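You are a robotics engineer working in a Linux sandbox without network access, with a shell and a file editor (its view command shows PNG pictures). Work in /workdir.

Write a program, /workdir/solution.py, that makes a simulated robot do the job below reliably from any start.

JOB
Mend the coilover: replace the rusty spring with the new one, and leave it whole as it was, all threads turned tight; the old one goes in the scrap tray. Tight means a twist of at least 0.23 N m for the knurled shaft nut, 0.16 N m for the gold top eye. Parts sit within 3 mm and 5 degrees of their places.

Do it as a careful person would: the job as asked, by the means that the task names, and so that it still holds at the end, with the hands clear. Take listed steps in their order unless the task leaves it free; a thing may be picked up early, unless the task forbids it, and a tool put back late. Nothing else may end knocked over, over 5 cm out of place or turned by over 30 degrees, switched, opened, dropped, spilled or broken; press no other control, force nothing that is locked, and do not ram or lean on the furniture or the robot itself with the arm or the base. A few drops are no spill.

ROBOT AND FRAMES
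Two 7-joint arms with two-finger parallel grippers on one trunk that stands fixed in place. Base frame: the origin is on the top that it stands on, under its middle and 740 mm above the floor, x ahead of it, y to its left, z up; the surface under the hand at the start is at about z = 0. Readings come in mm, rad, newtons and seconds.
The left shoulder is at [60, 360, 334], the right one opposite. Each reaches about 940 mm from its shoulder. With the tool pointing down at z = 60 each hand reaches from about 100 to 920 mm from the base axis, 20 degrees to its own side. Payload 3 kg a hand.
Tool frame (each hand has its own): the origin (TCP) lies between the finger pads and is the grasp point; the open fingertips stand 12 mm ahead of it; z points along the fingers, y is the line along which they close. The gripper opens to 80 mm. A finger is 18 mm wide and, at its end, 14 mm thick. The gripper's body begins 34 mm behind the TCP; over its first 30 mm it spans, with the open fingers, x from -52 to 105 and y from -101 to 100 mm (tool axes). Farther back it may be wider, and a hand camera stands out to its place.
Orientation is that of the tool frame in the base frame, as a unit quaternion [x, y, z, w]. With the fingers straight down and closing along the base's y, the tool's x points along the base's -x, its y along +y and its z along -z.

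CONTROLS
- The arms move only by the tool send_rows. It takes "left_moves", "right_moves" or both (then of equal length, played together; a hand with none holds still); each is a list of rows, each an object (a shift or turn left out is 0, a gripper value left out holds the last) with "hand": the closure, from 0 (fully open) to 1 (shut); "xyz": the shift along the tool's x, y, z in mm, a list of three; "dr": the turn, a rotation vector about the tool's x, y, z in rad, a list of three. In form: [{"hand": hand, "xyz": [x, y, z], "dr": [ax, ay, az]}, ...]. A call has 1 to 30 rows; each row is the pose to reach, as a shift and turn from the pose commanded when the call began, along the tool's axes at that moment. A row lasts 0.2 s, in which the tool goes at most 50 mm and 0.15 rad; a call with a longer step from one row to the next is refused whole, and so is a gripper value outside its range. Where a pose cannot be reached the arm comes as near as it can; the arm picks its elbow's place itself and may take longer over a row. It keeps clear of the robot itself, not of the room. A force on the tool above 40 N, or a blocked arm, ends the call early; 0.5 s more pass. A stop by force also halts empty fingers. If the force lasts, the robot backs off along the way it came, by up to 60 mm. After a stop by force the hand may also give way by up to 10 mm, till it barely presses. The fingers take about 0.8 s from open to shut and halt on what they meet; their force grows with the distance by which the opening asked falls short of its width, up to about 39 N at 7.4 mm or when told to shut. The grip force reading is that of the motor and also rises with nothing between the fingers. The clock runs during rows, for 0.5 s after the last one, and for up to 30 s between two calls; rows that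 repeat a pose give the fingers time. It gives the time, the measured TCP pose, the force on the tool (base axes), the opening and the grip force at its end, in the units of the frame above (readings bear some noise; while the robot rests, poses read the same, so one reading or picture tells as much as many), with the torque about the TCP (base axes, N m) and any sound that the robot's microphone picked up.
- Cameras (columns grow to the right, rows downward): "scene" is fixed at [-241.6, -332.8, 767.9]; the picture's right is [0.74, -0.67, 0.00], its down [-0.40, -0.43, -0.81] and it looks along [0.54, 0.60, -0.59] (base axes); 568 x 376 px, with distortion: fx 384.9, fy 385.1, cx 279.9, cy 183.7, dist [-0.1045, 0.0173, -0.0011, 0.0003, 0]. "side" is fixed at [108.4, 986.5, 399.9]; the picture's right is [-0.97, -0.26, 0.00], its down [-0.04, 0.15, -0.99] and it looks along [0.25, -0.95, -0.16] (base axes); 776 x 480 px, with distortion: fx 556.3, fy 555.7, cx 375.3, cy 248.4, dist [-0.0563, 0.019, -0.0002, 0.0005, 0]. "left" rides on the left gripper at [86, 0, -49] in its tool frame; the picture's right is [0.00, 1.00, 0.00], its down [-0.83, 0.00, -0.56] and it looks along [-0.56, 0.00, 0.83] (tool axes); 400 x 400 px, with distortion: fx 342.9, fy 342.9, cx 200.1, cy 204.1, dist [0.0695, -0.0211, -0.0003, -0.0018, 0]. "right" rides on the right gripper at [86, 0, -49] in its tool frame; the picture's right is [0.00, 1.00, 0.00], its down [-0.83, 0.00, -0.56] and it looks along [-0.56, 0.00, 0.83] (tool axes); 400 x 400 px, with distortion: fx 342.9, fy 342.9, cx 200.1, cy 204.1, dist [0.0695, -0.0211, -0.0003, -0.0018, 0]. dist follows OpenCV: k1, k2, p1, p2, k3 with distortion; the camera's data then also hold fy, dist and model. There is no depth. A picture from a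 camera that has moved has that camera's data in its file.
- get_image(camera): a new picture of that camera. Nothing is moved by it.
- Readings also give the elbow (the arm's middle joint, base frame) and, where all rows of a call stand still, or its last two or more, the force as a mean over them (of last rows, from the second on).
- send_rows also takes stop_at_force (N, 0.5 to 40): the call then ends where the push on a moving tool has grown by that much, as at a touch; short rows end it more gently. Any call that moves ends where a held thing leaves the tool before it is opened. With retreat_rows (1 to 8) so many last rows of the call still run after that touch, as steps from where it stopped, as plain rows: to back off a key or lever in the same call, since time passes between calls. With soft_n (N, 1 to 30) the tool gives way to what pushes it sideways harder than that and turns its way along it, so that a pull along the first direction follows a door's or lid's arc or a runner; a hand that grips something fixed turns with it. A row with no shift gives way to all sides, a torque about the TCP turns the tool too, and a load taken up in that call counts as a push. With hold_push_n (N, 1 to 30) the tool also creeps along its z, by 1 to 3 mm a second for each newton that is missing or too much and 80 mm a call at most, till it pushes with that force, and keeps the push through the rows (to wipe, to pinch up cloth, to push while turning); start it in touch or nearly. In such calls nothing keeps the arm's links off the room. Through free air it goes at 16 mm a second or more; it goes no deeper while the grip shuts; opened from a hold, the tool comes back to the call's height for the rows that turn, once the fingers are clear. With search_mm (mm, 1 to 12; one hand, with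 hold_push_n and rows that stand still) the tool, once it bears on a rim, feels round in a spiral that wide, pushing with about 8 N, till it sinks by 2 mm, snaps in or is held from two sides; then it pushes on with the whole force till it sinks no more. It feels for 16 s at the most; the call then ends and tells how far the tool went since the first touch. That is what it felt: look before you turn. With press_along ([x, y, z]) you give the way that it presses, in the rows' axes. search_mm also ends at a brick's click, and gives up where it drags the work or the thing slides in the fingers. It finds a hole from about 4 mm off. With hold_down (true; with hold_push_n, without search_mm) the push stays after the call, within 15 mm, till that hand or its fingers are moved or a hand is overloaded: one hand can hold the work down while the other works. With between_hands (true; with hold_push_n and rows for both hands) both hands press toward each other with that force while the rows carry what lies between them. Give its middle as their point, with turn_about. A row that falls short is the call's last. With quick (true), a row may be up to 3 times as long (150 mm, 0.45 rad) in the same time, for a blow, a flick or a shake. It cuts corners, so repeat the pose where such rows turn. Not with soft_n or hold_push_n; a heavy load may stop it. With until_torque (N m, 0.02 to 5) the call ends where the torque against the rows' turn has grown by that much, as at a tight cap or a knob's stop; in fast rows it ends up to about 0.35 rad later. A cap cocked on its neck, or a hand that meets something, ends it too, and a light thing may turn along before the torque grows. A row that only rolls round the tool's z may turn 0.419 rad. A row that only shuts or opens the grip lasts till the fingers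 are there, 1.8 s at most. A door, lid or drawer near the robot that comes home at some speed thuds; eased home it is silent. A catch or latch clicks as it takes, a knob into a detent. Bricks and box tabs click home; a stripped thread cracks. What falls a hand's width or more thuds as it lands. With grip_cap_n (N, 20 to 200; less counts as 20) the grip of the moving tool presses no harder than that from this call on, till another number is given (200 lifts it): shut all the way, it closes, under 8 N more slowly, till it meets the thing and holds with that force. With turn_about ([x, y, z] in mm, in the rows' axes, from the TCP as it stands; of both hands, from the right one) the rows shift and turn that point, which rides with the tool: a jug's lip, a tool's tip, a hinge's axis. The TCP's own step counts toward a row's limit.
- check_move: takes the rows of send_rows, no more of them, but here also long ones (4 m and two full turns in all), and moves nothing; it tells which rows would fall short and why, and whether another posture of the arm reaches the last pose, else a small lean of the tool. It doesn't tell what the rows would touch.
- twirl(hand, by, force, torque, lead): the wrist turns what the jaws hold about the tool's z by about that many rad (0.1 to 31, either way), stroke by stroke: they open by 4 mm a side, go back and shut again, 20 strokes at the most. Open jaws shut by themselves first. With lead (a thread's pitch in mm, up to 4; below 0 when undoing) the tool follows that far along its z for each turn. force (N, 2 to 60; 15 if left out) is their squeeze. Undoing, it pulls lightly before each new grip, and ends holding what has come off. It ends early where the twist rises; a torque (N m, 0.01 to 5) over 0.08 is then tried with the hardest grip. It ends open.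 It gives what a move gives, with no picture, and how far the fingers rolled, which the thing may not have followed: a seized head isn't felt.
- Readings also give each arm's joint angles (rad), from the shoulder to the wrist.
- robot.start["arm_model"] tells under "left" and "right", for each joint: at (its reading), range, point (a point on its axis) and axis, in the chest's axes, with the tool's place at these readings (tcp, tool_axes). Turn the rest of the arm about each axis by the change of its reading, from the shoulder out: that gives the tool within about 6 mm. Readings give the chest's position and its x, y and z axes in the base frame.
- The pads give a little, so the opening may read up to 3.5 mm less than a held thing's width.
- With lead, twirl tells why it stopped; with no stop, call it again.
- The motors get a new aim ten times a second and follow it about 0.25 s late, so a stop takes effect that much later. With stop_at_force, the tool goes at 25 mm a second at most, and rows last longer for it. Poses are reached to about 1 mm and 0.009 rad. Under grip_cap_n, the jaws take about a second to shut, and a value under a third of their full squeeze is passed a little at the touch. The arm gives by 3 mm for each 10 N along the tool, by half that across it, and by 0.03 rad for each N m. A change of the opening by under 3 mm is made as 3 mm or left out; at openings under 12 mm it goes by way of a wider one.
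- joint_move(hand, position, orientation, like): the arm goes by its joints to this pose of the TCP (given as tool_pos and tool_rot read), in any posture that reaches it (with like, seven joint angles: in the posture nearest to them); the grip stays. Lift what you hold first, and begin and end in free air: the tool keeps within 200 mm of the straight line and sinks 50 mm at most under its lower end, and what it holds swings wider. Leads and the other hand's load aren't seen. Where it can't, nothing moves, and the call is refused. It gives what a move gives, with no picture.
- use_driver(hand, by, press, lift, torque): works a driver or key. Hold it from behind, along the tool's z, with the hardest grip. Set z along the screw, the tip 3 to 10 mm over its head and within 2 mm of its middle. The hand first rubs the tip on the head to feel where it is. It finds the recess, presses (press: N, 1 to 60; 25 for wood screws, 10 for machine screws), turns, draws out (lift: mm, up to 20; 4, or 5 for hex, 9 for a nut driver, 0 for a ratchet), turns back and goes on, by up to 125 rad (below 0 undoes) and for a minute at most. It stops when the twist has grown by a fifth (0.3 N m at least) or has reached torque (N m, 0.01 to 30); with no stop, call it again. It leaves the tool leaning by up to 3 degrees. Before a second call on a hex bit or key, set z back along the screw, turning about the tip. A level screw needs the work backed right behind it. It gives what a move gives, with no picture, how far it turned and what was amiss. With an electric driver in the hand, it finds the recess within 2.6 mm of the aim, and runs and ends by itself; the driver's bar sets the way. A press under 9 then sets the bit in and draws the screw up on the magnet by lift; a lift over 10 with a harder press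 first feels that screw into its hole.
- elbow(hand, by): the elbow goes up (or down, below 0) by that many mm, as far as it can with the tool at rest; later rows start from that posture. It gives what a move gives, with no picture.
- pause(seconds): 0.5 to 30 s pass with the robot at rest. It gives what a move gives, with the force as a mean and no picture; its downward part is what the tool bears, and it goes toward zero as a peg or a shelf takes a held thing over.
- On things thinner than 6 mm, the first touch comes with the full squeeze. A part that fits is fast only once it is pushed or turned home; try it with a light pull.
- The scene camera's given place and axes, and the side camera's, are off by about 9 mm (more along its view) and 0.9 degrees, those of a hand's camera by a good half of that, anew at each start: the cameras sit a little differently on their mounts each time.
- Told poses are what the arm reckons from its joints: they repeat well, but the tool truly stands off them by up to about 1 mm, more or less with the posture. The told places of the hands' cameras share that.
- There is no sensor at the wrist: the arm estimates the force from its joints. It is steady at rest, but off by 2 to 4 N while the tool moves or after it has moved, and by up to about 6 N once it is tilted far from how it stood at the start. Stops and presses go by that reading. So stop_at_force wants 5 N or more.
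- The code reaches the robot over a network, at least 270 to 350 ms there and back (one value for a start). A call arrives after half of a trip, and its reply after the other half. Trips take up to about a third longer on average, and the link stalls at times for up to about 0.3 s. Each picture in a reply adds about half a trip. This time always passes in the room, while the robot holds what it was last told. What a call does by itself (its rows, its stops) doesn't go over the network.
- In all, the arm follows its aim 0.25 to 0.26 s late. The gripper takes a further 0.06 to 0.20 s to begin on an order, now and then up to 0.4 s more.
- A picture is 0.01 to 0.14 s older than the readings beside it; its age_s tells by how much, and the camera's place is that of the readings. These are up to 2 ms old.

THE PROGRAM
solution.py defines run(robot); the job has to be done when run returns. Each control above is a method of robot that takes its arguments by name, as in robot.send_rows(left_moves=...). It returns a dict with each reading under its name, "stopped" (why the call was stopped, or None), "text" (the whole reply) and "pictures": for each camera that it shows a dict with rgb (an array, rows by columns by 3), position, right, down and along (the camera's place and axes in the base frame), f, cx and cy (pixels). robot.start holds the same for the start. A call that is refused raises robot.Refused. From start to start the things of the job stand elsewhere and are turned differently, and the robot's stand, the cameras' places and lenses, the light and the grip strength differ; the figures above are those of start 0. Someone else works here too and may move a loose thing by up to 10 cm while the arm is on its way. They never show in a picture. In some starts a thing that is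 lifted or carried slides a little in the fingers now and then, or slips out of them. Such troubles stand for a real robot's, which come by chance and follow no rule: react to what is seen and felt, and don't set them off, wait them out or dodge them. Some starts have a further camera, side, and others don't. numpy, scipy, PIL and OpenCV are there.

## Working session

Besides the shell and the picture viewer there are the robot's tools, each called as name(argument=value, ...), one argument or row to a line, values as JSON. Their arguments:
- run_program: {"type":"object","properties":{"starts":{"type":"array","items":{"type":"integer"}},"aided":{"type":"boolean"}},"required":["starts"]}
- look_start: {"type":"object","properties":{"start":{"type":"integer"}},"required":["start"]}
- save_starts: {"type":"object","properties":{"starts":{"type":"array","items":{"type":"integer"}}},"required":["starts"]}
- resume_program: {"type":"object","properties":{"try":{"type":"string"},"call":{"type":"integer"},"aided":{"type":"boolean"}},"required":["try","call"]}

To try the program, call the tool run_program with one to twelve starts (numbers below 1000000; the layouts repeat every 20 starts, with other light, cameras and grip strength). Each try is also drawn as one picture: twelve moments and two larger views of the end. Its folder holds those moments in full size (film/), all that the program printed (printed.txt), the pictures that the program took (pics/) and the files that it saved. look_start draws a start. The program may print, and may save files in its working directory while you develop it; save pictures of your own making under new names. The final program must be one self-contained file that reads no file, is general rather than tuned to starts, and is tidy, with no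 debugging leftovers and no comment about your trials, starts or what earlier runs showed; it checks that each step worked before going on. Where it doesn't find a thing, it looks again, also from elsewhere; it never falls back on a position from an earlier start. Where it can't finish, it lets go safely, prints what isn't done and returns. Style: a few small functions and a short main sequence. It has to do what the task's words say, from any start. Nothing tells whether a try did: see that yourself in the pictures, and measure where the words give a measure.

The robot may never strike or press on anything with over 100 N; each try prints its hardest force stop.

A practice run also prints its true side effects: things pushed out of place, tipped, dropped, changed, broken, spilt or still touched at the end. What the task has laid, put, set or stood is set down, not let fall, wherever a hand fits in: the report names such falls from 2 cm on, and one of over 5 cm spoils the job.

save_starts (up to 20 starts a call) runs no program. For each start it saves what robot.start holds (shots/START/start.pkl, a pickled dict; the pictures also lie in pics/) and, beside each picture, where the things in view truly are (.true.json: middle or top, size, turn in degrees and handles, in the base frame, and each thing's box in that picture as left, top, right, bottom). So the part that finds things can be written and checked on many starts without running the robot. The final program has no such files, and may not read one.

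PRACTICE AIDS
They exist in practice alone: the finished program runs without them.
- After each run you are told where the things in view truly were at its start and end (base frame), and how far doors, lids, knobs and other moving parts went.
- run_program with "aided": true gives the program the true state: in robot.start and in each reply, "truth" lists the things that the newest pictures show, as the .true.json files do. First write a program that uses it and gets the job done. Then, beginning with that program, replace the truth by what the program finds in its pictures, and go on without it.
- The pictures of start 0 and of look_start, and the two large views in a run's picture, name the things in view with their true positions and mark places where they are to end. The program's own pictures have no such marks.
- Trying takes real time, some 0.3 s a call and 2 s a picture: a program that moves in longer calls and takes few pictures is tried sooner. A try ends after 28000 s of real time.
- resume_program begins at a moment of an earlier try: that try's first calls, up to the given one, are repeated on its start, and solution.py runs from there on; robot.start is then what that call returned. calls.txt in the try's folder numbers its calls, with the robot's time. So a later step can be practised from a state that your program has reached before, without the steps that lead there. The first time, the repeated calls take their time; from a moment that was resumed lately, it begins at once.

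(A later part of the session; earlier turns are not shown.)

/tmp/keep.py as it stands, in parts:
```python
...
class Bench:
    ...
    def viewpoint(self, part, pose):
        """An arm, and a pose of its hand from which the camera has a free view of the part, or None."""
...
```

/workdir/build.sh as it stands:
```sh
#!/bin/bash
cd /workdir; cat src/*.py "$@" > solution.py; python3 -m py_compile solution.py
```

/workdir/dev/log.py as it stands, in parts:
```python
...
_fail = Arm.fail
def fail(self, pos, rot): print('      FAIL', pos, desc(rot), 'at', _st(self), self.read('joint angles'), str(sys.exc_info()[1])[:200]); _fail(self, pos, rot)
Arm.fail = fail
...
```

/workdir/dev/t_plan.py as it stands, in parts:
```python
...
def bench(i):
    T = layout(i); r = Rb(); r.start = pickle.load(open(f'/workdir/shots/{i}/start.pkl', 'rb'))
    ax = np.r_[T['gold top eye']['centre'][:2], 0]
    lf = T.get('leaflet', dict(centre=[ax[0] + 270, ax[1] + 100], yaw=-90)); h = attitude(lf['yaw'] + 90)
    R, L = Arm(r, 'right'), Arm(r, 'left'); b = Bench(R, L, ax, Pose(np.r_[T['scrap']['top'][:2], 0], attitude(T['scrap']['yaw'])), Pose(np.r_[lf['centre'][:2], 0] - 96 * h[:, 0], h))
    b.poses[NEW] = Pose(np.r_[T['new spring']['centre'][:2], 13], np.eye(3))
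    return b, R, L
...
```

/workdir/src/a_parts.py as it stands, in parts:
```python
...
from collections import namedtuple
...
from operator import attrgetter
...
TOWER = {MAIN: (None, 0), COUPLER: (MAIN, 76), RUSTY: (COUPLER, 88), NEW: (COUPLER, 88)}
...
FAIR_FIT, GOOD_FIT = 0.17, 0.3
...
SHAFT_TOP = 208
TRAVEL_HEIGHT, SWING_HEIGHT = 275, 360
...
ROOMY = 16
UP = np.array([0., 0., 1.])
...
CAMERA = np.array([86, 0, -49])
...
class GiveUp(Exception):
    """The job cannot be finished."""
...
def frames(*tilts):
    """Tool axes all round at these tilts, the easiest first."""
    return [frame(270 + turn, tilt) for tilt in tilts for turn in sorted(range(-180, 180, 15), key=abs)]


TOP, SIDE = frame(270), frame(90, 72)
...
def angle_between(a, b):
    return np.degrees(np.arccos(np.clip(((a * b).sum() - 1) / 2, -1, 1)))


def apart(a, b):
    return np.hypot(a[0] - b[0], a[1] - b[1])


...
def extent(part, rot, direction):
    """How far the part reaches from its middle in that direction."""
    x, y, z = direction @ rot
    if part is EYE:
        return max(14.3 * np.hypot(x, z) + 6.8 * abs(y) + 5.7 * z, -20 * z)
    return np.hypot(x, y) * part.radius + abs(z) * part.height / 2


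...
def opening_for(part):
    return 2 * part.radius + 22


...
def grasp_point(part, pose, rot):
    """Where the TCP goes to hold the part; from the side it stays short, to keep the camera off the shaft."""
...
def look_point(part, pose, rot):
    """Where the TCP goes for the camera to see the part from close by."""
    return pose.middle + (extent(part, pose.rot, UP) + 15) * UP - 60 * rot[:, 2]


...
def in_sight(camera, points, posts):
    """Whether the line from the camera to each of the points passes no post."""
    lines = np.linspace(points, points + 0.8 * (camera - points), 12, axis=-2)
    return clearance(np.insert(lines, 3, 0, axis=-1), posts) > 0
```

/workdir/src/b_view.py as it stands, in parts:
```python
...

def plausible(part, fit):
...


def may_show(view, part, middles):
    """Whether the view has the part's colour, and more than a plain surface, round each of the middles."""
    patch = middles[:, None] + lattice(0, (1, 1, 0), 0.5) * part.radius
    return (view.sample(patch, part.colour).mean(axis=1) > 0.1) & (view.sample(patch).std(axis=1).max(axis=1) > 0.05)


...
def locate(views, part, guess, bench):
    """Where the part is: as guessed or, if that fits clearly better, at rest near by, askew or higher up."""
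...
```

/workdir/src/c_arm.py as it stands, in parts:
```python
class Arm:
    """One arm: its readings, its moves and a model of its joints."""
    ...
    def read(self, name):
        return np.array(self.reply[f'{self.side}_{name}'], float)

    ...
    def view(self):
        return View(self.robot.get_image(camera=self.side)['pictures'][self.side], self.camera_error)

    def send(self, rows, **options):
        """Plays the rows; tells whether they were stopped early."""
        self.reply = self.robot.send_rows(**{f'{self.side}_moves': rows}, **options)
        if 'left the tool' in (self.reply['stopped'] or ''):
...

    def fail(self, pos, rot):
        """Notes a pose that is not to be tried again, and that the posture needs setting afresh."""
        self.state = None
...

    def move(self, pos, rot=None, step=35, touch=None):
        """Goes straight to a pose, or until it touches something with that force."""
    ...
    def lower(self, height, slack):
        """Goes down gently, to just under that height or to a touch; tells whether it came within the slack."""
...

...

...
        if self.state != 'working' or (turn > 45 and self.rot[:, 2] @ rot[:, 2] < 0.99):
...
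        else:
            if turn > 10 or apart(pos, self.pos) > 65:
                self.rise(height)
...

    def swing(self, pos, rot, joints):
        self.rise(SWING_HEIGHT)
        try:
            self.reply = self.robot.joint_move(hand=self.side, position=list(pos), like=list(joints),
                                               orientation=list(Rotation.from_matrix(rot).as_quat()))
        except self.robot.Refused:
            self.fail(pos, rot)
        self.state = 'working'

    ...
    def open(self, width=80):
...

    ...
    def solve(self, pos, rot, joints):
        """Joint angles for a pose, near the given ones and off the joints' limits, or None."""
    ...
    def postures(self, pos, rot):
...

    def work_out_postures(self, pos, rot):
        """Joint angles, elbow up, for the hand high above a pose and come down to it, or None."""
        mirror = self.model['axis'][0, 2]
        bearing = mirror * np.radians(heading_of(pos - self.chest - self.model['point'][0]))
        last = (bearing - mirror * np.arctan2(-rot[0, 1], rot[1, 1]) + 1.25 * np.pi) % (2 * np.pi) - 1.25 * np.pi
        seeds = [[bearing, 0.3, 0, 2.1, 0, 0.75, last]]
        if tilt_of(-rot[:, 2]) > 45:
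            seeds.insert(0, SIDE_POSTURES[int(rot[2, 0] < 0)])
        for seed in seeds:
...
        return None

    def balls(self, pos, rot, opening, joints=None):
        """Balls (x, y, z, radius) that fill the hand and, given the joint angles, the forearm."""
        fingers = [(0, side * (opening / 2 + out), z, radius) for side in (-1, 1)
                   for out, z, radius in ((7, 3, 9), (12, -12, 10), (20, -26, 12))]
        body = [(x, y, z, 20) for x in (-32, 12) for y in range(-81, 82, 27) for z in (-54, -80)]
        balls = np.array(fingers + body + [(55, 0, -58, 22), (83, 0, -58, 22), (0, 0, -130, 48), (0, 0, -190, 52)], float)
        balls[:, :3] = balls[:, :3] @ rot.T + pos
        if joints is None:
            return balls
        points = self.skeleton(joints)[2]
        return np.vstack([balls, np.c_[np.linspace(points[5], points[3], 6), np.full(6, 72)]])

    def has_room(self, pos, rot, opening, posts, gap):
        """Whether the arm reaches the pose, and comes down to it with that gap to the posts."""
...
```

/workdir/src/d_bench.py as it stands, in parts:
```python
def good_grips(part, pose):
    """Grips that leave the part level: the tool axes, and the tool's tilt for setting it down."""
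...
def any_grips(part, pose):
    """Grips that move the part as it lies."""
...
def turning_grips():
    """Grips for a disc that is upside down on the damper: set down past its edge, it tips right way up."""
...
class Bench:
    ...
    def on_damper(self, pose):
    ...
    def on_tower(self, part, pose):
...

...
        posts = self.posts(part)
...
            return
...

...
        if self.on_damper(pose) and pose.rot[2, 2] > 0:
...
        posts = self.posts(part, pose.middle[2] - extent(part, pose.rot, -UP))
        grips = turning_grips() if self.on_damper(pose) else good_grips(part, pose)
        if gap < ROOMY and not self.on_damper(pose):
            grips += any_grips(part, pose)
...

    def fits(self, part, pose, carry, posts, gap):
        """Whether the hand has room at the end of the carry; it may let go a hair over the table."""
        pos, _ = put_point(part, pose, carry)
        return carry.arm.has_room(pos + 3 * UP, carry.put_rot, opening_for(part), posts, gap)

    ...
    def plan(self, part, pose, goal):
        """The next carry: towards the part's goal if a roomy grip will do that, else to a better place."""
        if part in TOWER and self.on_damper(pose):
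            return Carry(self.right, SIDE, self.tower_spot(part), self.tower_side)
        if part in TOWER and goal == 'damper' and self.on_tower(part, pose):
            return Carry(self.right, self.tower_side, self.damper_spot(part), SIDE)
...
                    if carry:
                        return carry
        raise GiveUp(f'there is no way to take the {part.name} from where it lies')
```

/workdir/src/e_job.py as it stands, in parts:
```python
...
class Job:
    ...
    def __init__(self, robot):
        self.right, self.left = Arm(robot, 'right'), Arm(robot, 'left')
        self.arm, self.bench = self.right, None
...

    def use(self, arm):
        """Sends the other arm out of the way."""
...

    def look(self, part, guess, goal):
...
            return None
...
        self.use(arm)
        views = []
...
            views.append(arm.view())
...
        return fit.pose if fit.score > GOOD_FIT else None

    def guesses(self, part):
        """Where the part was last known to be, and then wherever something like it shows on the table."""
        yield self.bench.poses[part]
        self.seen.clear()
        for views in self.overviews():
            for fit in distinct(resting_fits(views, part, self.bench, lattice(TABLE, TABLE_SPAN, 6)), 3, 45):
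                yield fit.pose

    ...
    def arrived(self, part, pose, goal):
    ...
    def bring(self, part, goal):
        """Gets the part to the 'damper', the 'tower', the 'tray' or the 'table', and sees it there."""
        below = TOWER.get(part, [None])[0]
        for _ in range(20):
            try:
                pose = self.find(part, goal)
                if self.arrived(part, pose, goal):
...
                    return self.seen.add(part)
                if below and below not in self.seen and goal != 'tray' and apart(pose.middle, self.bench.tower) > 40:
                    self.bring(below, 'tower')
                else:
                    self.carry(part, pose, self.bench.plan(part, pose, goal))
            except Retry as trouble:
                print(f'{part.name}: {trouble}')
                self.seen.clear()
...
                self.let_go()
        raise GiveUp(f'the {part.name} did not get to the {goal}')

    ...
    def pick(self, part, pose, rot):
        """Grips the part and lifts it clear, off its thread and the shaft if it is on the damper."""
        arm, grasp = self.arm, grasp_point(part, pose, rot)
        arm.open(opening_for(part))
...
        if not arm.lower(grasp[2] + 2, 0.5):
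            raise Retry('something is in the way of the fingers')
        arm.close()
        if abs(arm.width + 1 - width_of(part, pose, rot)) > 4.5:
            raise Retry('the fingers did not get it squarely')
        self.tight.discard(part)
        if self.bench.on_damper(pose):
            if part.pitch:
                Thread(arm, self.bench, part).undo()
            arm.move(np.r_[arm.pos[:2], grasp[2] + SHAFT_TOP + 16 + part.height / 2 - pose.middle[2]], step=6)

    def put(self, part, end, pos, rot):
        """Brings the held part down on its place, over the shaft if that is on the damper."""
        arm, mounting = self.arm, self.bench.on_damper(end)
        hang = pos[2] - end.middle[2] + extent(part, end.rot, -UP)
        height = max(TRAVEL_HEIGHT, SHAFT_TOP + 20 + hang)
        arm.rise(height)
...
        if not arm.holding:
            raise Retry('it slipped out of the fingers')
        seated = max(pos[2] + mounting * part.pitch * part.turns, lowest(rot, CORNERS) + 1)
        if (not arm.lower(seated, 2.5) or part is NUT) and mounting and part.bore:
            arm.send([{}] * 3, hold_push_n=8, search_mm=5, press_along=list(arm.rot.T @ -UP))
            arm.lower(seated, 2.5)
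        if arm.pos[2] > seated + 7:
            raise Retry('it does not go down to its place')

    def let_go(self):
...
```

```bash
cd /workdir
python3 - <<'E'
p='src/c_arm.py'; s=open(p).read()
old=s[s.index("    def reach(self"):s.index("    def swing(self")]
new='''    def reach(self, pos, rot, over=0, height=TRAVEL_HEIGHT):
        """Goes up to that height, across and down to so far over the pose; for a wide turn, by a fresh posture."""
        turn, end = angle_between(self.rot, rot), pos + over * UP
        if self.state != 'working' or (turn > 45 and self.rot[:, 2] @ rot[:, 2] < 0.99):
            above, _ = self.postures(pos, rot) or self.postures(end, rot) or self.fail(pos, rot)
            self.swing(np.r_[pos[:2], max(end[2], SWING_HEIGHT)], rot, above)
        else:
            if turn > 10 or apart(pos, self.pos) > 65:
                self.rise(height)
            self.move(np.r_[pos[:2], max(end[2], self.pos[2])], rot)
        if self.pos[2] > end[2] + 2:
            self.move(end, rot)

'''
s=s.replace(old,new)
old=s[s.index("        for seed in seeds:"):s.index("    def balls(self")]
new='''        for seed in seeds:
            way = [np.array(seed)]
            for height in (SWING_HEIGHT, TIGHTEST_HEIGHT, 0):
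                way.append(None if way[-1] is None else self.solve(np.r_[pos[:2], max(pos[2], height)], rot, way[-1]))
            if way[-1] is not None:
                return way[1], way[-1]
        return None

'''
s=s.replace(old,new)
open(p,'w').write(s)

p='src/a_parts.py'; s=open(p).read()
s=s.replace("TRAVEL_HEIGHT, SWING_HEIGHT = 275, 360\n","TRAVEL_HEIGHT, SWING_HEIGHT = 275, 360\nTIGHTEST_HEIGHT = 125  # the wrist is level with the shoulder, so the elbow is bent most\n").replace("from itertools import product","from itertools import islice, product")
open(p,'w').write(s)

p='src/b_view.py'; s=open(p).read()
old=s[s.index("def plausible("):s.index("def may_show(")]
new='''def plausible(part, fit):
    """The fit, marked down if it is sunk in the table, or a disc on its edge: any straight edge looks like that."""
    sunk = fit.pose.middle[2] < extent(part, fit.pose.rot, -UP) - 3
    on_edge = part.height < 20 and abs(fit.pose.rot[2, 2]) < 0.5
    return fit._replace(score=0.7 * fit.score) if sunk or on_edge else fit


'''
s=s.replace(old,new)
open(p,'w').write(s)

p='src/d_bench.py'; s=open(p).read()
old=s[s.index("    def viewpoint(self"):s.index("    def fits(self")]
new='''    def viewpoints(self, part, pose, goal):
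        """Ways to see the part: an arm, two places of its hand and the tool axes."""
        posts = self.posts(part)
        if self.on_damper(pose) or (part in TOWER and goal != 'tray' and self.on_tower(part, pose)):
            rot = TOP if part not in TOWER else SIDE if self.on_damper(pose) else self.tower_side
            yield self.right, look_point(part, pose, rot) + np.outer((0, 70), UP), rot
            return
        for arm, rise, rot in product((self.right, self.left), (0, 80), frames(0, 20, 35)):
            for side in (45, -45):
                places = look_point(part, pose, rot) + rise * UP + np.outer((0, 1), 60 * UP + side * rot[:, 1])
                if all(in_sight(pos + rot @ CAMERA, pose.middle, posts) and arm.has_room(pos, rot, 80, posts, ROOMY)
                       for pos in places):
                    yield arm, places, rot

    def grips(self, part, pose, arm, gap):
        """Ways for the arm to take the part with that gap, the best first: tool axes and tilt for setting it down."""
        if self.on_damper(pose) and pose.rot[2, 2] > 0:
            return [(TOP, 0)]
        posts = self.posts(part, pose.middle[2] - extent(part, pose.rot, -UP))
        grips = turning_grips() if self.on_damper(pose) else good_grips(part, pose)
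        if gap < ROOMY and not self.on_damper(pose):
            grips += any_grips(part, pose)
        return (grip for grip in grips if arm.has_room(grasp_point(part, pose, grip[0]), grip[0], opening_for(part), posts, gap))

'''
s=s.replace(old,new)
old=s[s.index("        for gaps in ((ROOMY, 7), (0,), (-7,)):"):s.index("        raise GiveUp(f'there is no way")]
new='''        roomy = [(self.right, ROOMY)] + list(product((self.right, self.left), (7, 1)))
        for choice in (roomy, [(self.right, -7), (self.left, -7)]):
            for route, (arm, gap) in product((self.carry_on, self.carry_aside), choice):
                for grip in self.grips(part, pose, arm, gap):
                    carry = route(part, pose, goal, arm, *grip)
                    if carry:
                        return carry
'''
s=s.replace(old,new)
open(p,'w').write(s)

p='src/e_job.py'; s=open(p).read()
old=s[s.index("    def look(self"):s.index("    def guesses(self")]
new='''    def look(self, part, guess, goal):
        """Takes two close pictures of where the part is guessed to be, after a setback from elsewhere."""
        ways = list(islice(self.bench.viewpoints(part, guess, goal), 1 + 5 * self.setbacks))
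        if not ways:
            return None
        arm, places, rot = ways[-1]
        self.use(arm)
        views = []
        for pos in places:
            arm.reach(pos, rot)
            views.append(arm.view())
        fit = locate(views, part, guess, self.bench)
        return fit.pose if fit.score > GOOD_FIT else None

'''
s=s.replace(old,new)
s=s.replace("self.tight, self.seen = set(), set()","self.tight, self.seen, self.setbacks = set(), set(), 0")
s=s.replace('''                if self.arrived(part, pose, goal):
                    return self.seen.add(part)
''','''                if self.arrived(part, pose, goal):
                    self.setbacks = 0
                    return self.seen.add(part)
''').replace('''                self.seen.clear()
                self.let_go()''','''                self.seen.clear()
                self.setbacks += 1
                self.let_go()''')
s=s.replace("arm.reach(grasp + 70 * UP, rot)","arm.reach(grasp, rot, 70)")
s=s.replace("arm.reach(np.r_[pos[:2], SHAFT_TOP + 12 + hang if mounting else pos[2] + 30], rot, height)","arm.reach(pos, rot, SHAFT_TOP + 12 + hang - pos[2] if mounting else 30, height)")
open(p,'w').write(s)
p='dev/log.py'; s=open(p).read()
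s=s.replace("self.read('joint angles')); _fail","self.read('joint angles'), str(sys.exc_info()[1])[:200]); _fail")
open(p,'w').write(s)
E
./build.sh dev/log.py && cd dev && (time python3 t_plan.py) 2>&1 | cut -c1-170
```

```text
0 [318. 170.] tower [460 -20] 120/72 330/0 195/0 210/0 285/0 300/0  |  r270/0>210/0 |  r30/0>270/0 r120/72>90/72 |  r330/0>270/0 2.3s
1 [268.  70.] tower [ 440 -120] 120/72 300/0 330/0 240/0 300/0 195/0  |  r0/20>195/20 |  r240/0>270/0 r120/72>90/72 |  r300/0>270/0 5.1s
2 [368. -30.] tower [220 100] 90/72 285/0 210/0 270/0 345/0 330/0  |  r270/0>210/0 |  r270/0>270/0 r90/72>90/72 |  r285/0>270/0 9.9s
3 [268. 170.] tower [ 420 -160] 90/72 270/0 195/0 0/0 210/0 300/0  |  r270/0>300/0 |  r330/0>270/0 r90/72>90/72 |  r270/0>270/0 5.8s
4 [368.  70.] tower [220 100] 90/72 270/0 345/0 210/0 255/0 255/0  |  r270/0>240/0 |  r285/0>270/0 r90/72>90/72 |  r270/0>270/0 0.6s
5 [368. 120.] tower [220 120] 90/72 270/0 195/0 255/0 270/0 255/0  |  r270/0>180/0 |  r270/0>270/0 r90/72>90/72 |  r270/0>270/0 0.4s
6 [318. 170.] tower [180 160] 90/72 345/0 210/0 315/0 210/0 255/0  |  r270/0>225/0 |  r315/20>270/20 r90/72>90/72 |  r345/0>270/0 0.7s
7 [368. 220.] tower [220 220] 90/72 270/0 180/0 315/0 255/0 15/0  |  r285/0>300/0 |  r90/20>210/20 r90/72>90/72 |  r270/0>270/0 0.6s
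8 [318. 120.] tower [180 120] 90/72 315/0 210/0 300/0 240/0 255/0  |  r270/0>210/0 |  r255/20>270/20 r90/72>90/72 |  r315/0>270/0 0.2s
9 [318.  70.] tower [ 540 -120] 60/72 285/0 315/0 225/0 270/0 285/0  |  r90/20>255/20 |  r195/0>270/0 r60/72>90/72 |  r285/0>270/0 7.7s
10 [268. 120.] tower [420  40] 90/72 270/0 195/0 195/0 330/0 300/0  |  r0/35>195/35 |  r285/0>270/0 r90/72>90/72 |  r270/0>270/0 4.9s
11 [368. 120.] tower [220 120] 90/72 270/0 195/0 300/0 315/0 315/0  |  r270/0>300/0 |  r270/0>270/0 r90/72>90/72 |  r270/0>270/0 0.5s
12 [318.  20.] tower [480 -20] 90/72 315/0 330/0 255/0 210/0 270/0  |  r90/20>150/20 |  r270/0>270/0 r90/72>90/72 |  r315/0>270/0 1.5s
13 [368.  20.] tower [200  60] 105/72 225/0 195/0 255/0 345/0 270/0  |  r270/0>210/0 |  r255/20>270/20 r105/72>90/72 |  r225/0>270/0 2.0s
14 [268.  20.] tower [ 540 -380] 75/72 165/0 330/0 285/0 270/0 210/0  |  r315/0>15/0 |  r270/0>315/0 r75/72>90/72 |  r165/0>270/0 10.0s
15 [318.  70.] tower [ 560 -140] 105/72 225/0 345/0 210/0 270/0 270/0  |  r270/0>300/0 |  r285/0>270/0 r105/72>90/72 |  r225/0>270/0 8.0s
16 [218.  70.] tower [400 -20] 120/72 270/0 345/0 285/0 315/0 270/0  |  r0/20>240/20 |  l120/50>345/50 r180/0>255/0 r120/72>90/72 |  r270/0>270/0 11.7s
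17 [368.  70.] tower [220 100] 90/72 270/0 195/0 300/0 300/0 270/0  |  r270/0>225/0 |  r270/20>270/20 r90/72>90/72 |  r270/0>270/0 0.5s
18 [368.  70.] tower [220 100] 90/72 270/0 195/0 330/0 225/0 270/0  |  r270/0>315/0 |  r285/35>270/35 r90/72>90/72 |  r270/0>270/0 0.7s
19 [268.  70.] tower [420  60] 90/72 195/0 330/0 240/0 300/0 270/0  |  r150/35>225/35 |  r270/20>0/20 r90/72>90/72 |  r195/0>270/0 1.0s

real	1m15.334s
user	1m13.027s
sys	0m0.333s
```

run_program(
  starts=[204,205,207,209,210,216],
  aided=true,
)

```text
start 204: the program ran to its end; ended at 1277 s after 718 calls; force stops 0; side effects: none; picture: runs/034_start204/film.png
truly, at the start (base frame, mm): new spring middle [360.0, 290.0, 13.0], turned -143.0 degrees; red spring coupler middle [368.0, 70.0, 80.0], turned -90.0 degrees; yellow main spring middle [368.0, 70.0, 124.0], turned -90.0 degrees; white spring seat middle [368.0, 70.0, 166.0], turned -90.0 degrees; bronze thrust washer middle [368.0, 70.0, 176.0], turned -90.0 degrees; black top perch middle [368.0, 70.0, 186.0], turned -90.0 degrees; knurled shaft nut middle [368.0, 70.0, 197.0], turned -90.0 degrees; gold top eye middle [368.0, 70.0, 223.0], turned -90.0 degrees; rusty spring middle [368.0, 70.0, 63.0], turned -90.0 degrees; scrap top [469.0, -258.0, 4.0], turned -65.0 degrees; leaflet middle [575.0, 350.0, 133.0], turned -103.0 degrees
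truly, at the end (base frame, mm): new spring middle [368.0, 70.0, 63.0], turned -162.0 degrees; red spring coupler middle [368.0, 70.0, 80.0], turned -96.0 degrees; yellow main spring middle [367.0, 69.0, 124.0], turned -92.0 degrees; white spring seat middle [368.0, 70.0, 166.0], turned -71.0 degrees; bronze thrust washer middle [368.0, 71.0, 176.0], turned -92.0 degrees; black top perch middle [368.0, 70.0, 186.0], turned -94.0 degrees; knurled shaft nut middle [368.0, 70.0, 197.0], turned -97.0 degrees; gold top eye middle [368.0, 70.0, 223.0], turned -91.0 degrees; rusty spring middle [472.0, -258.0, 17.0], turned -105.0 degrees
cpu 55 slips 0 BAD 0 FAIL 0 The coilover is mended.

start 205: the program ran to its end; ended at 1294 s after 716 calls; force stops 1, the hardest at 40 N; side effects: none; picture: runs/034_start205/film.png
truly, at the start (base frame, mm): new spring middle [329.0, 255.0, 13.0], turned -34.0 degrees; red spring coupler middle [368.0, 120.0, 80.0], turned -90.0 degrees; yellow main spring middle [368.0, 120.0, 124.0], turned -90.0 degrees; white spring seat middle [368.0, 120.0, 166.0], turned -90.0 degrees; black top perch middle [368.0, 120.0, 186.0], turned -90.0 degrees; knurled shaft nut middle [368.0, 120.0, 197.0], turned -90.0 degrees; gold top eye middle [368.0, 120.0, 223.0], turned -90.0 degrees; rusty spring middle [368.0, 120.0, 63.0], turned -90.0 degrees; scrap top [438.0, -118.0, 4.0], turned -54.0 degrees; leaflet middle [546.0, 400.0, 133.0], turned -90.0 degrees
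truly, at the end (base frame, mm): new spring middle [368.0, 120.0, 63.0], turned -34.0 degrees; red spring coupler middle [368.0, 120.0, 80.0], turned -94.0 degrees; yellow main spring middle [368.0, 120.0, 124.0], turned -96.0 degrees; white spring seat middle [369.0, 120.0, 166.0], turned -90.0 degrees; black top perch middle [368.0, 120.0, 186.0], turned -79.0 degrees; knurled shaft nut middle [368.0, 120.0, 197.0], turned -97.0 degrees; gold top eye middle [368.0, 120.0, 223.0], turned -91.0 degrees; rusty spring middle [442.0, -116.0, 17.0], turned 180.0 degrees
cpu 54 slips 0 BAD 1 FAIL 1 The coilover is mended.

start 207: the program ran to its end; ended at 1506 s after 789 calls; force stops 0; side effects: none; picture: runs/034_start207/film.png
truly, at the start (base frame, mm): new spring middle [320.0, 423.0, 13.0], turned 24.0 degrees; red spring coupler middle [368.0, 220.0, 80.0], turned -90.0 degrees; yellow main spring middle [368.0, 220.0, 124.0], turned -90.0 degrees; white spring seat middle [368.0, 220.0, 166.0], turned -90.0 degrees; bronze thrust washer middle [368.0, 220.0, 176.0], turned -90.0 degrees; black top perch middle [368.0, 220.0, 186.0], turned -90.0 degrees; knurled shaft nut middle [368.0, 220.0, 197.0], turned -90.0 degrees; gold top eye middle [368.0, 220.0, 223.0], turned -90.0 degrees; rusty spring middle [368.0, 220.0, 63.0], turned -90.0 degrees; scrap top [429.0, -76.0, 4.0], turned -118.0 degrees
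truly, at the end (base frame, mm): new spring middle [368.0, 220.0, 63.0], turned 160.0 degrees; red spring coupler middle [369.0, 220.0, 80.0], turned -92.0 degrees; yellow main spring middle [369.0, 220.0, 124.0], turned -151.0 degrees; white spring seat middle [368.0, 220.0, 166.0], turned -92.0 degrees; bronze thrust washer middle [368.0, 219.0, 176.0], turned -92.0 degrees; black top perch middle [368.0, 220.0, 186.0], turned -81.0 degrees; knurled shaft nut middle [368.0, 220.0, 197.0], turned -53.0 degrees; gold top eye middle [368.0, 220.0, 223.0], turned -91.0 degrees; rusty spring middle [432.0, -75.0, 17.0], turned -61.0 degrees; scrap top [429.0, -76.0, 4.0], turned -118.0 degrees; leaflet middle [574.0, 277.0, 133.0], turned -76.0 degrees
cpu 78 slips 1 BAD 0 FAIL 0 The coilover is mended.

start 209: the program ran to its end; ended at 1341 s after 714 calls; force stops 0; side effects: none; picture: runs/034_start209/film.png
truly, at the start (base frame, mm): new spring middle [228.0, 49.0, 13.0], turned -161.0 degrees; red spring coupler middle [318.0, 70.0, 80.0], turned -90.0 degrees; yellow main spring middle [318.0, 70.0, 124.0], turned -90.0 degrees; white spring seat middle [318.0, 70.0, 166.0], turned -90.0 degrees; black top perch middle [318.0, 70.0, 186.0], turned -90.0 degrees; knurled shaft nut middle [318.0, 70.0, 197.0], turned -90.0 degrees; gold top eye middle [318.0, 70.0, 223.0], turned -90.0 degrees; rusty spring middle [318.0, 70.0, 63.0], turned -90.0 degrees; scrap top [349.0, -222.0, 4.0], turned -51.0 degrees; leaflet middle [544.0, 363.0, 133.0], turned -83.0 degrees
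truly, at the end (base frame, mm): new spring middle [318.0, 70.0, 63.0], turned -91.0 degrees; red spring coupler middle [318.0, 70.0, 80.0], turned -91.0 degrees; yellow main spring middle [319.0, 70.0, 124.0], turned -95.0 degrees; white spring seat middle [318.0, 70.0, 166.0], turned -84.0 degrees; black top perch middle [318.0, 70.0, 186.0], turned -108.0 degrees; knurled shaft nut middle [318.0, 70.0, 197.0], turned -103.0 degrees; gold top eye middle [318.0, 70.0, 223.0], turned -93.0 degrees; rusty spring middle [353.0, -220.0, 17.0], turned 75.0 degrees; scrap top [349.0, -222.0, 4.0], turned -51.0 degrees
cpu 57 slips 0 BAD 5 FAIL 0 The coilover is mended.

start 210: the program ran to its end; ended at 1290 s after 731 calls; force stops 0; side effects: none; picture: runs/034_start210/film.png
truly, at the start (base frame, mm): new spring middle [161.0, 217.0, 13.0], turned -167.0 degrees; red spring coupler middle [268.0, 120.0, 80.0], turned -90.0 degrees; yellow main spring middle [268.0, 120.0, 124.0], turned -90.0 degrees; white spring seat middle [268.0, 120.0, 166.0], turned -90.0 degrees; bronze thrust washer middle [268.0, 120.0, 176.0], turned -90.0 degrees; black top perch middle [268.0, 120.0, 186.0], turned -90.0 degrees; knurled shaft nut middle [268.0, 120.0, 197.0], turned -90.0 degrees; gold top eye middle [268.0, 120.0, 223.0], turned -90.0 degrees; rusty spring middle [268.0, 120.0, 63.0], turned -90.0 degrees; scrap top [251.0, -237.0, 4.0], turned -104.0 degrees; leaflet middle [537.0, 322.0, 133.0], turned -86.0 degrees
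truly, at the end (base frame, mm): new spring middle [268.0, 120.0, 63.0], turned 162.0 degrees; red spring coupler middle [268.0, 120.0, 80.0], turned -90.0 degrees; yellow main spring middle [268.0, 120.0, 124.0], turned -91.0 degrees; white spring seat middle [268.0, 119.0, 166.0], turned -77.0 degrees; bronze thrust washer middle [269.0, 120.0, 176.0], turned -93.0 degrees; black top perch middle [269.0, 120.0, 186.0], turned -94.0 degrees; knurled shaft nut middle [268.0, 120.0, 197.0], turned -96.0 degrees; gold top eye middle [268.0, 120.0, 223.0], turned -91.0 degrees; rusty spring middle [256.0, -233.0, 17.0], turned 106.0 degrees; scrap top [251.0, -237.0, 4.0], turned -104.0 degrees
cpu 63 slips 0 BAD 1 FAIL 0 The coilover is mended.

start 216: the program ran to its end; ended at 1325 s after 727 calls; force stops 0; side effects: none; picture: runs/034_start216/film.png
truly, at the start (base frame, mm): new spring middle [69.0, 170.0, 13.0], turned 131.0 degrees; red spring coupler middle [218.0, 70.0, 80.0], turned -90.0 degrees; yellow main spring middle [218.0, 70.0, 124.0], turned -90.0 degrees; white spring seat middle [218.0, 70.0, 166.0], turned -90.0 degrees; bronze thrust washer middle [218.0, 70.0, 176.0], turned -90.0 degrees; black top perch middle [218.0, 70.0, 186.0], turned -90.0 degrees; knurled shaft nut middle [218.0, 70.0, 197.0], turned -90.0 degrees; gold top eye middle [218.0, 70.0, 223.0], turned -90.0 degrees; rusty spring middle [218.0, 70.0, 63.0], turned -90.0 degrees; scrap top [261.0, -142.0, 4.0], turned -67.0 degrees; leaflet middle [504.0, 257.0, 133.0], turned -96.0 degrees
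truly, at the end (base frame, mm): new spring middle [218.0, 70.0, 63.0], turned -81.0 degrees; red spring coupler middle [218.0, 70.0, 80.0], turned -93.0 degrees; yellow main spring middle [218.0, 70.0, 124.0], turned -94.0 degrees; white spring seat middle [218.0, 70.0, 166.0], turned -78.0 degrees; bronze thrust washer middle [218.0, 70.0, 176.0], turned -125.0 degrees; black top perch middle [218.0, 70.0, 186.0], turned -95.0 degrees; knurled shaft nut middle [218.0, 70.0, 197.0], turned -128.0 degrees; gold top eye middle [218.0, 70.0, 223.0], turned -91.0 degrees; rusty spring middle [268.0, -140.0, 17.0], turned 180.0 degrees; scrap top [261.0, -142.0, 4.0], turned -67.0 degrees
cpu 66 slips 0 BAD 0 FAIL 0 The coilover is mended.
```

```bash
cd /workdir && for s in 204 207 209 216; do echo "== $s"; grep -A3 "   start" runs/034_start$s/log.txt | grep -v "^look\|^--" | sed 's/axis.*//' | cut -c1-480 | head -3; done; echo; grep -H "BAD\|FAIL\|RAISED\|left the tool" runs/034*/log.txt | sed 's/runs.034_start//; s/.log.txt//' | cut -c1-260
```

```text
== 204
   start  t1013 r180/0 [366.6  69.8 217.9] w28.6 F[-1.8  4.3  1. ] M 0.09 [([368.0, 70.0, 205.0], 180.0, 0)] 
   run_down  t1123 r293/0 [368.5  69.3 205.5] w29.0 F[0.3 0.7 0.5] M 0.2 [([368.0, 70.0, 197.0], -67.0, 0)] 
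289:29.0:0.27 285:29.1:0.19 281:29.1:0.36 277:29.0:0.37 273:29.0:0.37 269:29.1:0.47 265:29.1:0.56 261:29.1:0.53 257:29.6:0.53 253:30.1:0.42 249:30.2:0.30 245:30.2:0.25 241:30.1:0.23 236:29.8:0.08 232:29.4:0.00 229:29.1:0.30 226:29.1:0.61 221:29.4:0.68 217:29.9:0.54    tighten  t1142 r217/0 [368.3  69.9 205.2] w29.9 F[ 2.2 -0.8 -0.1] M 0.54 [([368.0, 70.0, 197.0], -97.0, 0)] 
== 207
   start  t1238 r180/0 [369.8 220.2 213.4] w29.0 F[-0.2 -3.4  6.4] M 0.06 [([368.0, 220.0, 205.0], -143.0, 0)] 
   run_down  t1352 r292/0 [368.6 220.2 206. ] w29.2 F[-2.6  2.8  1.8] M 0.02 [([368.0, 220.0, 197.0], -33.0, 0)] 
289:29.0:0.15 285:29.0:0.25 281:29.0:0.39 277:29.0:0.57 273:29.2:0.52 270:29.2:0.78 265:29.5:0.60 261:30.1:0.45 257:30.1:0.48 253:30.1:0.24 249:30.1:0.24 244:29.7:0.09 240:29.3:-0.05 237:29.0:0.25 233:29.2:0.48 229:29.5:0.58 225:29.9:0.45    tighten  t1370 r225/0 [368.3 220.1 205.7] w29.9 F[-0.9 -0.6  1.4] M 0.45 [([368.0, 220.0, 197.0], -53.0, 0)] 
== 209
   start  t1072 r179/0 [318.2  69.6 214.2] w29.1 F[-1.6 -4.   2.1] M 0.05 [([318.0, 70.0, 205.0], 178.0, 0)] 
   run_down  t1188 r293/0 [317.9  69.5 205.4] w28.9 F[-0.1  0.3  1.9] M 0.13 [([318.0, 70.0, 197.0], -68.0, 0)] 
289:28.9:0.08 285:28.9:0.18 281:28.9:0.15 277:28.9:0.05 273:28.9:0.28 269:28.9:0.19 265:29.1:0.25 261:29.1:0.57 258:29.1:0.49 254:29.2:0.55 250:29.6:0.63 245:29.9:0.45 241:30.1:0.32 237:30.1:0.21 233:29.9:0.01 229:29.6:-0.14    tighten  t1206 r229/0 [317.9  69.8 205.5] w29.6 F[-1.2 -0.6  1.2] M -0.14 [([318.0, 70.0, 197.0], -103.0, 0)] 
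== 216
   start  t1054 r180/0 [217.4  70.  213.9] w28.9 F[-2.   4.1 -1.4] M 0.0 [([218.0, 70.0, 205.0], -180.0, 0)] 
   run_down  t1167 r293/0 [217.9  69.8 205.5] w28.9 F[ 0.2 -0.3 -1.8] M -0.11 [([218.0, 70.0, 197.0], -68.0, 0)] 
289:28.9:-0.11 285:28.9:0.00 281:29.2:0.03 277:29.2:0.03 273:29.2:0.05 269:29.2:0.12 265:29.2:0.17 261:29.2:0.16 257:28.9:0.32 253:29.2:0.33 249:29.2:0.15 246:29.2:0.29 241:29.2:0.21 238:29.2:0.42 233:29.2:0.56 230:29.4:0.62 226:29.7:0.35    tighten  t1185 r226/0 [218.1  70.2 205.2] w29.7 F[ 0.5  0.1 -1.2] M 0.35 [([218.0, 70.0, 197.0], -127.0, 0)] 

205:look rusty t616 r90/72 0.53 [224.6 120.7 101. ] tilt 0 err [ 0.6 -3.3  0. ] tt 0  BAD
205:      FAIL [367.8 120.5 247. ] 270/0 at t889 r270/0 [374.7 117.5 241.3] w76.0 F[-1.5 -0.9 -0.7] [ 0.9  0.2  0.1  2.1 -0.   0.9 -0.6] None
207:      STOP t858 [223.4 215.3 188.3] stopped in row 4 (right hand): the held thing left the tool; the commanded pose is now the measured one []
207:   put RAISED it slipped out of the fingers t858 r90/72 [223.4 215.3 188.3] w0.7 F[-4.6  0.7  0. ] [([301.0, 282.0, 27.0], -38.0, 91)]
207:   pick RAISED the fingers did not get it squarely t1131 r210/0 [259.9 121.3  13.7] w0.0 F[-1.8 -1.1  0.9] [([261.0, 198.0, 6.0], -155.0, 0)]
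209:look rusty t593 r90/72 0.42 [318.1  66.9  63. ] tilt 0 err [ 0.1 -3.1  0. ] tt 0  BAD
209:look rusty t623 r90/72 0.54 [460.   61.8 101. ] tilt 0 err [ 0.  -3.2  0. ] tt 0  BAD
209:look new t729 r90/72 0.72 [459.5  58.9 101. ] tilt 0 err [-0.5 -3.1  0. ] tt 0  BAD
209:look new t769 r90/72 0.54 [317.9  66.8  63. ] tilt 0 err [-0.1 -3.2  0. ] tt 0  BAD
209:look main t847 r90/72 0.74 [460.4  60.   40. ] tilt 0 err [ 0.4 -3.   0. ] tt 0  BAD
210:look rusty t662 l270/0 0.28 [ 257.7 -232.    17. ] tilt 0 err [1.7 1.  0. ] tt 0  BAD
216:   pick RAISED the fingers did not get it squarely t924 r240/0 [480.8 -99.8  14.7] w0.0 F[ 0.5  2.4 -0.5] [([498.0, -25.0, 4.0], -120.0, 0)]
```

```bash
cd /workdir && grep -B6 -A8 "FAIL" runs/034_start205/log.txt | cut -c1-220; grep -B2 -A6 "BAD" runs/034_start210/log.txt | cut -c1-170; grep -A14 "left the tool" runs/034_start207/log.txt | cut -c1-170; grep -n " 8[78][0-9]\.[0-9] s" runs/034_start205/calls.txt | tr '\n' ' '
```

```text
   put  t822 r90/72 [368.9 115.9 154.4] w52.4 F[-0.5 -2.6 -0.2] [([369.0, 121.0, 124.0], -91.0, 1)]
look main t827 r90/72 0.68 [368.7 119.  124. ] tilt 0 err [ 0.7 -2.   0. ] tt 0  
look seat t839 r285/0 0.94 [199.8  20.1   6. ] tilt 0 err [-0.2 -0.9  0. ] tt 0  
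  plan seat damper r255/0 > [367.8 120.5 160. ] 270/0
   pick  t854 r255/0 [198.7  19.9  18.4] w52.7 F[-1.8 -1.1  0.2] [([199.0, 21.0, 6.0], -105.0, 0)]
   put  t885 r270/0 [368.4 119.3 177.6] w53.0 F[-16.6   1.5  12.5] [([369.0, 120.0, 166.0], -88.0, 0)]
      FAIL [367.8 120.5 247. ] 270/0 at t889 r270/0 [374.7 117.5 241.3] w76.0 F[-1.5 -0.9 -0.7] [ 0.9  0.2  0.1  2.1 -0.   0.9 -0.6] None
white spring seat: the right arm did not get there
look seat t898 r270/0 0.75 [369. 119. 166.] tilt 0 err [-0. -1.  0.] tt 0  
look washer t906 r270/0 0.66 [300.4 -41.4   4. ] tilt 0 err [ 0.4 -1.4  0. ] tt 0  
  plan washer damper r270/0 > [367.8 120.5 172. ] 270/0
   pick  t918 r270/0 [300.2 -41.3  13.6] w41.2 F[-0.3  0.   0.8] [([300.0, -40.0, 4.0], -90.0, 0)]
      STOP t932 [367.5 119.2 185.6] stopped in row 3 (right hand): it sank and bears again, or is held from two sides; the commanded pose is now t []
   put  t933 r270/-1 [367.6 119.2 185.6] w41.2 F[-3.1 -0.9  1.9] [([368.0, 120.0, 176.0], -89.0, 0)]
look washer t937 r270/0 0.63 [368.2 119.1 176. ] tilt 0 err [ 0.2 -0.9  0. ] tt 0  
   pick  t632 r0/35 [420.3  62.  109. ] w50.9 F[0.6 2.  1.1] [([419.0, 62.0, 101.0], -89.0, 0)]
   put  t644 r195/35 [ 255.  -233.8   25.1] w50.9 F[-0.6  0.2  2.3] [([256.0, -233.0, 17.0], 106.0, 0)]
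look rusty t662 l270/0 0.28 [ 257.7 -232.    17. ] tilt 0 err [1.7 1.  0. ] tt 0  BAD
look rusty t689 r225/35 0.53 [ 256.9 -232.8   17. ] tilt 0 err [0.9 0.2 0. ] tt 0  
look new t707 r165/20 0.58 [161.6 216.8  13. ] tilt 0 err [ 0.6 -0.2  0. ] tt 0  
look coupler t717 r90/72 0.69 [420.4  60.6  84. ] tilt 0 err [ 1.4 -1.4  0. ] tt 0  
look new t727 r165/20 0.57 [161.8 216.8  13. ] tilt 0 err [ 0.8 -0.2  0. ] tt 0  
  plan new damper r285/0 > [420.4  60.6  88. ] 255/0
   pick  t744 r285/0 [161.8 217.8  19.3] w52.1 F[ 0.4 -0.1  1.4] [([162.0, 217.0, 13.0], -167.0, 0)]
      STOP t858 [223.4 215.3 188.3] stopped in row 4 (right hand): the held thing left the tool; the commanded pose is now the measured one []
   put RAISED it slipped out of the fingers t858 r90/72 [223.4 215.3 188.3] w0.7 F[-4.6  0.7  0. ] [([301.0, 282.0, 27.0], -38.0, 91)]
yellow main spring: it slipped out of the fingers
look main t867 r90/72 0.50 [303.1 282.3  25.7] tilt 90 err [ 1.1  1.3 -0.3] tt 90  
look main t879 r150/0 0.66 [303.7 281.3  25.7] tilt 90 err [ 1.7  0.3 -0.3] tt 90  
  plan main damper l233/35 > [ 540 -160    0] 60/-55
   pick  t913 l232/35 [323.7 307.1  25.7] w51.1 F[-0.3 -1.3 -1.1] [([302.0, 280.0, 26.0], -39.0, 90)]
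   put  t928 l60/-55 [ 540.6 -159.1   73.4] w51.1 F[-0.6 -0.1 -2.9] [([542.0, -159.0, 41.0], -165.0, 1)]
look main t943 r285/0 0.75 [ 545.1 -160.2   40. ] tilt 0 err [ 2.1 -0.2  0. ] tt 0  
  plan main damper r270/0 > [220 220   0] 285/0
   pick  t957 r270/0 [ 544.9 -160.3   71.4] w50.8 F[-1.  -0.5  2.6] [([544.0, -160.0, 40.0], -165.0, 0)]
   put  t969 r285/0 [220.2 218.6  71.6] w50.8 F[-2.9 -1.  -1.1] [([220.0, 219.0, 40.0], -150.0, 1)]
look main t982 r90/72 0.65 [221.2 219.3  40. ] tilt 0 err [1.2 0.3 0. ] tt 0  
  plan main damper r90/72 > [370.  219.7  84. ] 90/72
   pick  t994 r90/72 [221.2 215.3  70.5] w52.0 F[-5.3  1.4  1.7] [([220.0, 219.0, 40.0], -150.0, 0)]
480:480 884.4 s send_rows 481:481 885.4 s send_rows 482:482 887.3 s send_rows 483:483 889.3 s send_rows 
```

```bash
cd /workdir && grep "passed its" runs/034_start205/log.txt | cut -c1-150; sed -n 472,484p runs/034_start205/calls.txt | tr '\n' ';'; cat > dev/x3.py <<'E'

np.set_printoptions(precision=1, suppress=True)
def run(robot):
    a = Arm(robot, 'right')
    def st(k): print(k, a.pos, a.width, a.read('wrist_force'), a.read('moment'), a.reply['stopped'], [(t['centre'], t['tilt']) for t in a.reply.get('truth', []) if t['name'][:5] in ('white',)])
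    st('start'); print([k for k in a.reply if not k.startswith(('left', 'right'))])
    a.send([{}] * 3, hold_push_n=8, search_mm=5, press_along=list(a.rot.T @ -UP)); st('search'); print([l for l in a.reply['text'].split('\n') if not l.startswith(('left', 'right_', 'chest'))])
    a.lower(178, 2.5); st('lower'); a.open(76); st('open')
    try: a.move(np.array([367.8, 120.5, 247]), TOP)
    except Retry: pass
    st('move'); print([l for l in a.reply['text'].split('\n') if not l.startswith(('left', 'right_', 'chest'))])
E
./build.sh dev/x3.py
```

```text
      STOP t968 [368.7 120.6 221.7] stopped in row 5 (right hand): the force on the tool passed its limit at 40 N (the readings are from after the []
472 848.1 s send_rows;473 852.6 s send_rows;474 854.3 s send_rows;475 856.8 s send_rows;476 859.6 s send_rows;477 860.9 s send_rows;478 863.3 s send_rows;479 864.6 s send_rows;480 884.4 s send_rows;481 885.4 s send_rows;482 887.3 s send_rows;483 889.3 s send_rows;484 890.6 s send_rows;
```

resume_program(
  try="runs/034_start205",
  call=479,
  aided=true,
)

```text
start 205: the program ran to its end; ended at 879 s after 4 calls; force stops 0; side effects: none; picture: runs/035_start205/film.png
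truly, at the start (base frame, mm): new spring middle [329.0, 255.0, 13.0], turned -34.0 degrees; red spring coupler middle [368.0, 120.0, 80.0], turned -90.0 degrees; yellow main spring middle [368.0, 120.0, 124.0], turned -90.0 degrees; white spring seat middle [368.0, 120.0, 166.0], turned -90.0 degrees; black top perch middle [368.0, 120.0, 186.0], turned -90.0 degrees; knurled shaft nut middle [368.0, 120.0, 197.0], turned -90.0 degrees; gold top eye middle [368.0, 120.0, 223.0], turned -90.0 degrees; rusty spring middle [368.0, 120.0, 63.0], turned -90.0 degrees; scrap top [438.0, -118.0, 4.0], turned -54.0 degrees; leaflet middle [546.0, 400.0, 133.0], turned -90.0 degrees
truly, at the end (base frame, mm): new spring middle [368.0, 120.0, 63.0], turned -33.0 degrees; red spring coupler middle [368.0, 120.0, 80.0], turned -92.0 degrees; yellow main spring middle [368.0, 120.0, 124.0], turned -91.0 degrees; white spring seat middle [368.0, 119.0, 166.0], turned -90.0 degrees; bronze thrust washer middle [300.0, -40.0, 4.0], turned -90.0 degrees; black top perch middle [481.0, 59.0, 6.0], turned -15.0 degrees; knurled shaft nut middle [279.0, 40.0, 5.0], turned -165.0 degrees; gold top eye middle [261.0, 219.0, 20.0], turned -105.0 degrees; rusty spring middle [442.0, -116.0, 17.0], turned 180.0 degrees; scrap tray middle [438.0, -118.0, 14.0], turned -54.0 degrees; leaflet middle [546.0, 400.0, 133.0], turned -90.0 degrees
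start [368.1 120.1 215.2] 52.7 [-0.5 -0.3 -0.9] [ 0.  -0.2 -0.1] stopped in row 2 (right hand): the force on the tool changed by as much as was asked; the commanded pose now lies on the row's line, as far along as the tool got [([368.0, 121.0, 203.0], 2)]
['stopped', 'text', 'clock', 'chest position', 'chest axes', 'stopped in row 2 (right hand)', 'truth', 'pictures', 'arm_model']
search [368.1 118.5 178.3] 52.7 [-1.7  1.5  0.4] [-0.  -0.2 -0.1] stopped in row 3 (right hand): it sank and bears again, or is held from two sides; the commanded pose is now the measured one [([368.0, 119.0, 166.0], 0)]
['clock: 873.5', "right joints allow a turn about the tool's z of: [2.793, -3.665]", 'the right tool went since the first touch: [0.0, -1.1, 0.0]', 'stopped in row 3 (right hand): it sank and bears again, or is held from two sides; the commanded pose is now the measured one']
lower [368.2 118.7 178.3] 52.7 [-2.7 -0.2  4.4] [-0.1 -0.2 -0.1] None [([368.0, 119.0, 166.0], 0)]
open [368.2 118.6 178.2] 76.0 [-1.4  0.7 -0.1] [-0.  -0.2 -0. ] None [([368.0, 119.0, 166.0], 0)]
move [367.8 120.5 244.9] 76.0 [-1.   0.8 -1.5] [-0.1 -0.  -0. ] None [([368.0, 119.0, 166.0], 0)]
['clock: 878.4', "right joints allow a turn about the tool's z of: [2.618, -3.142]"]
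```

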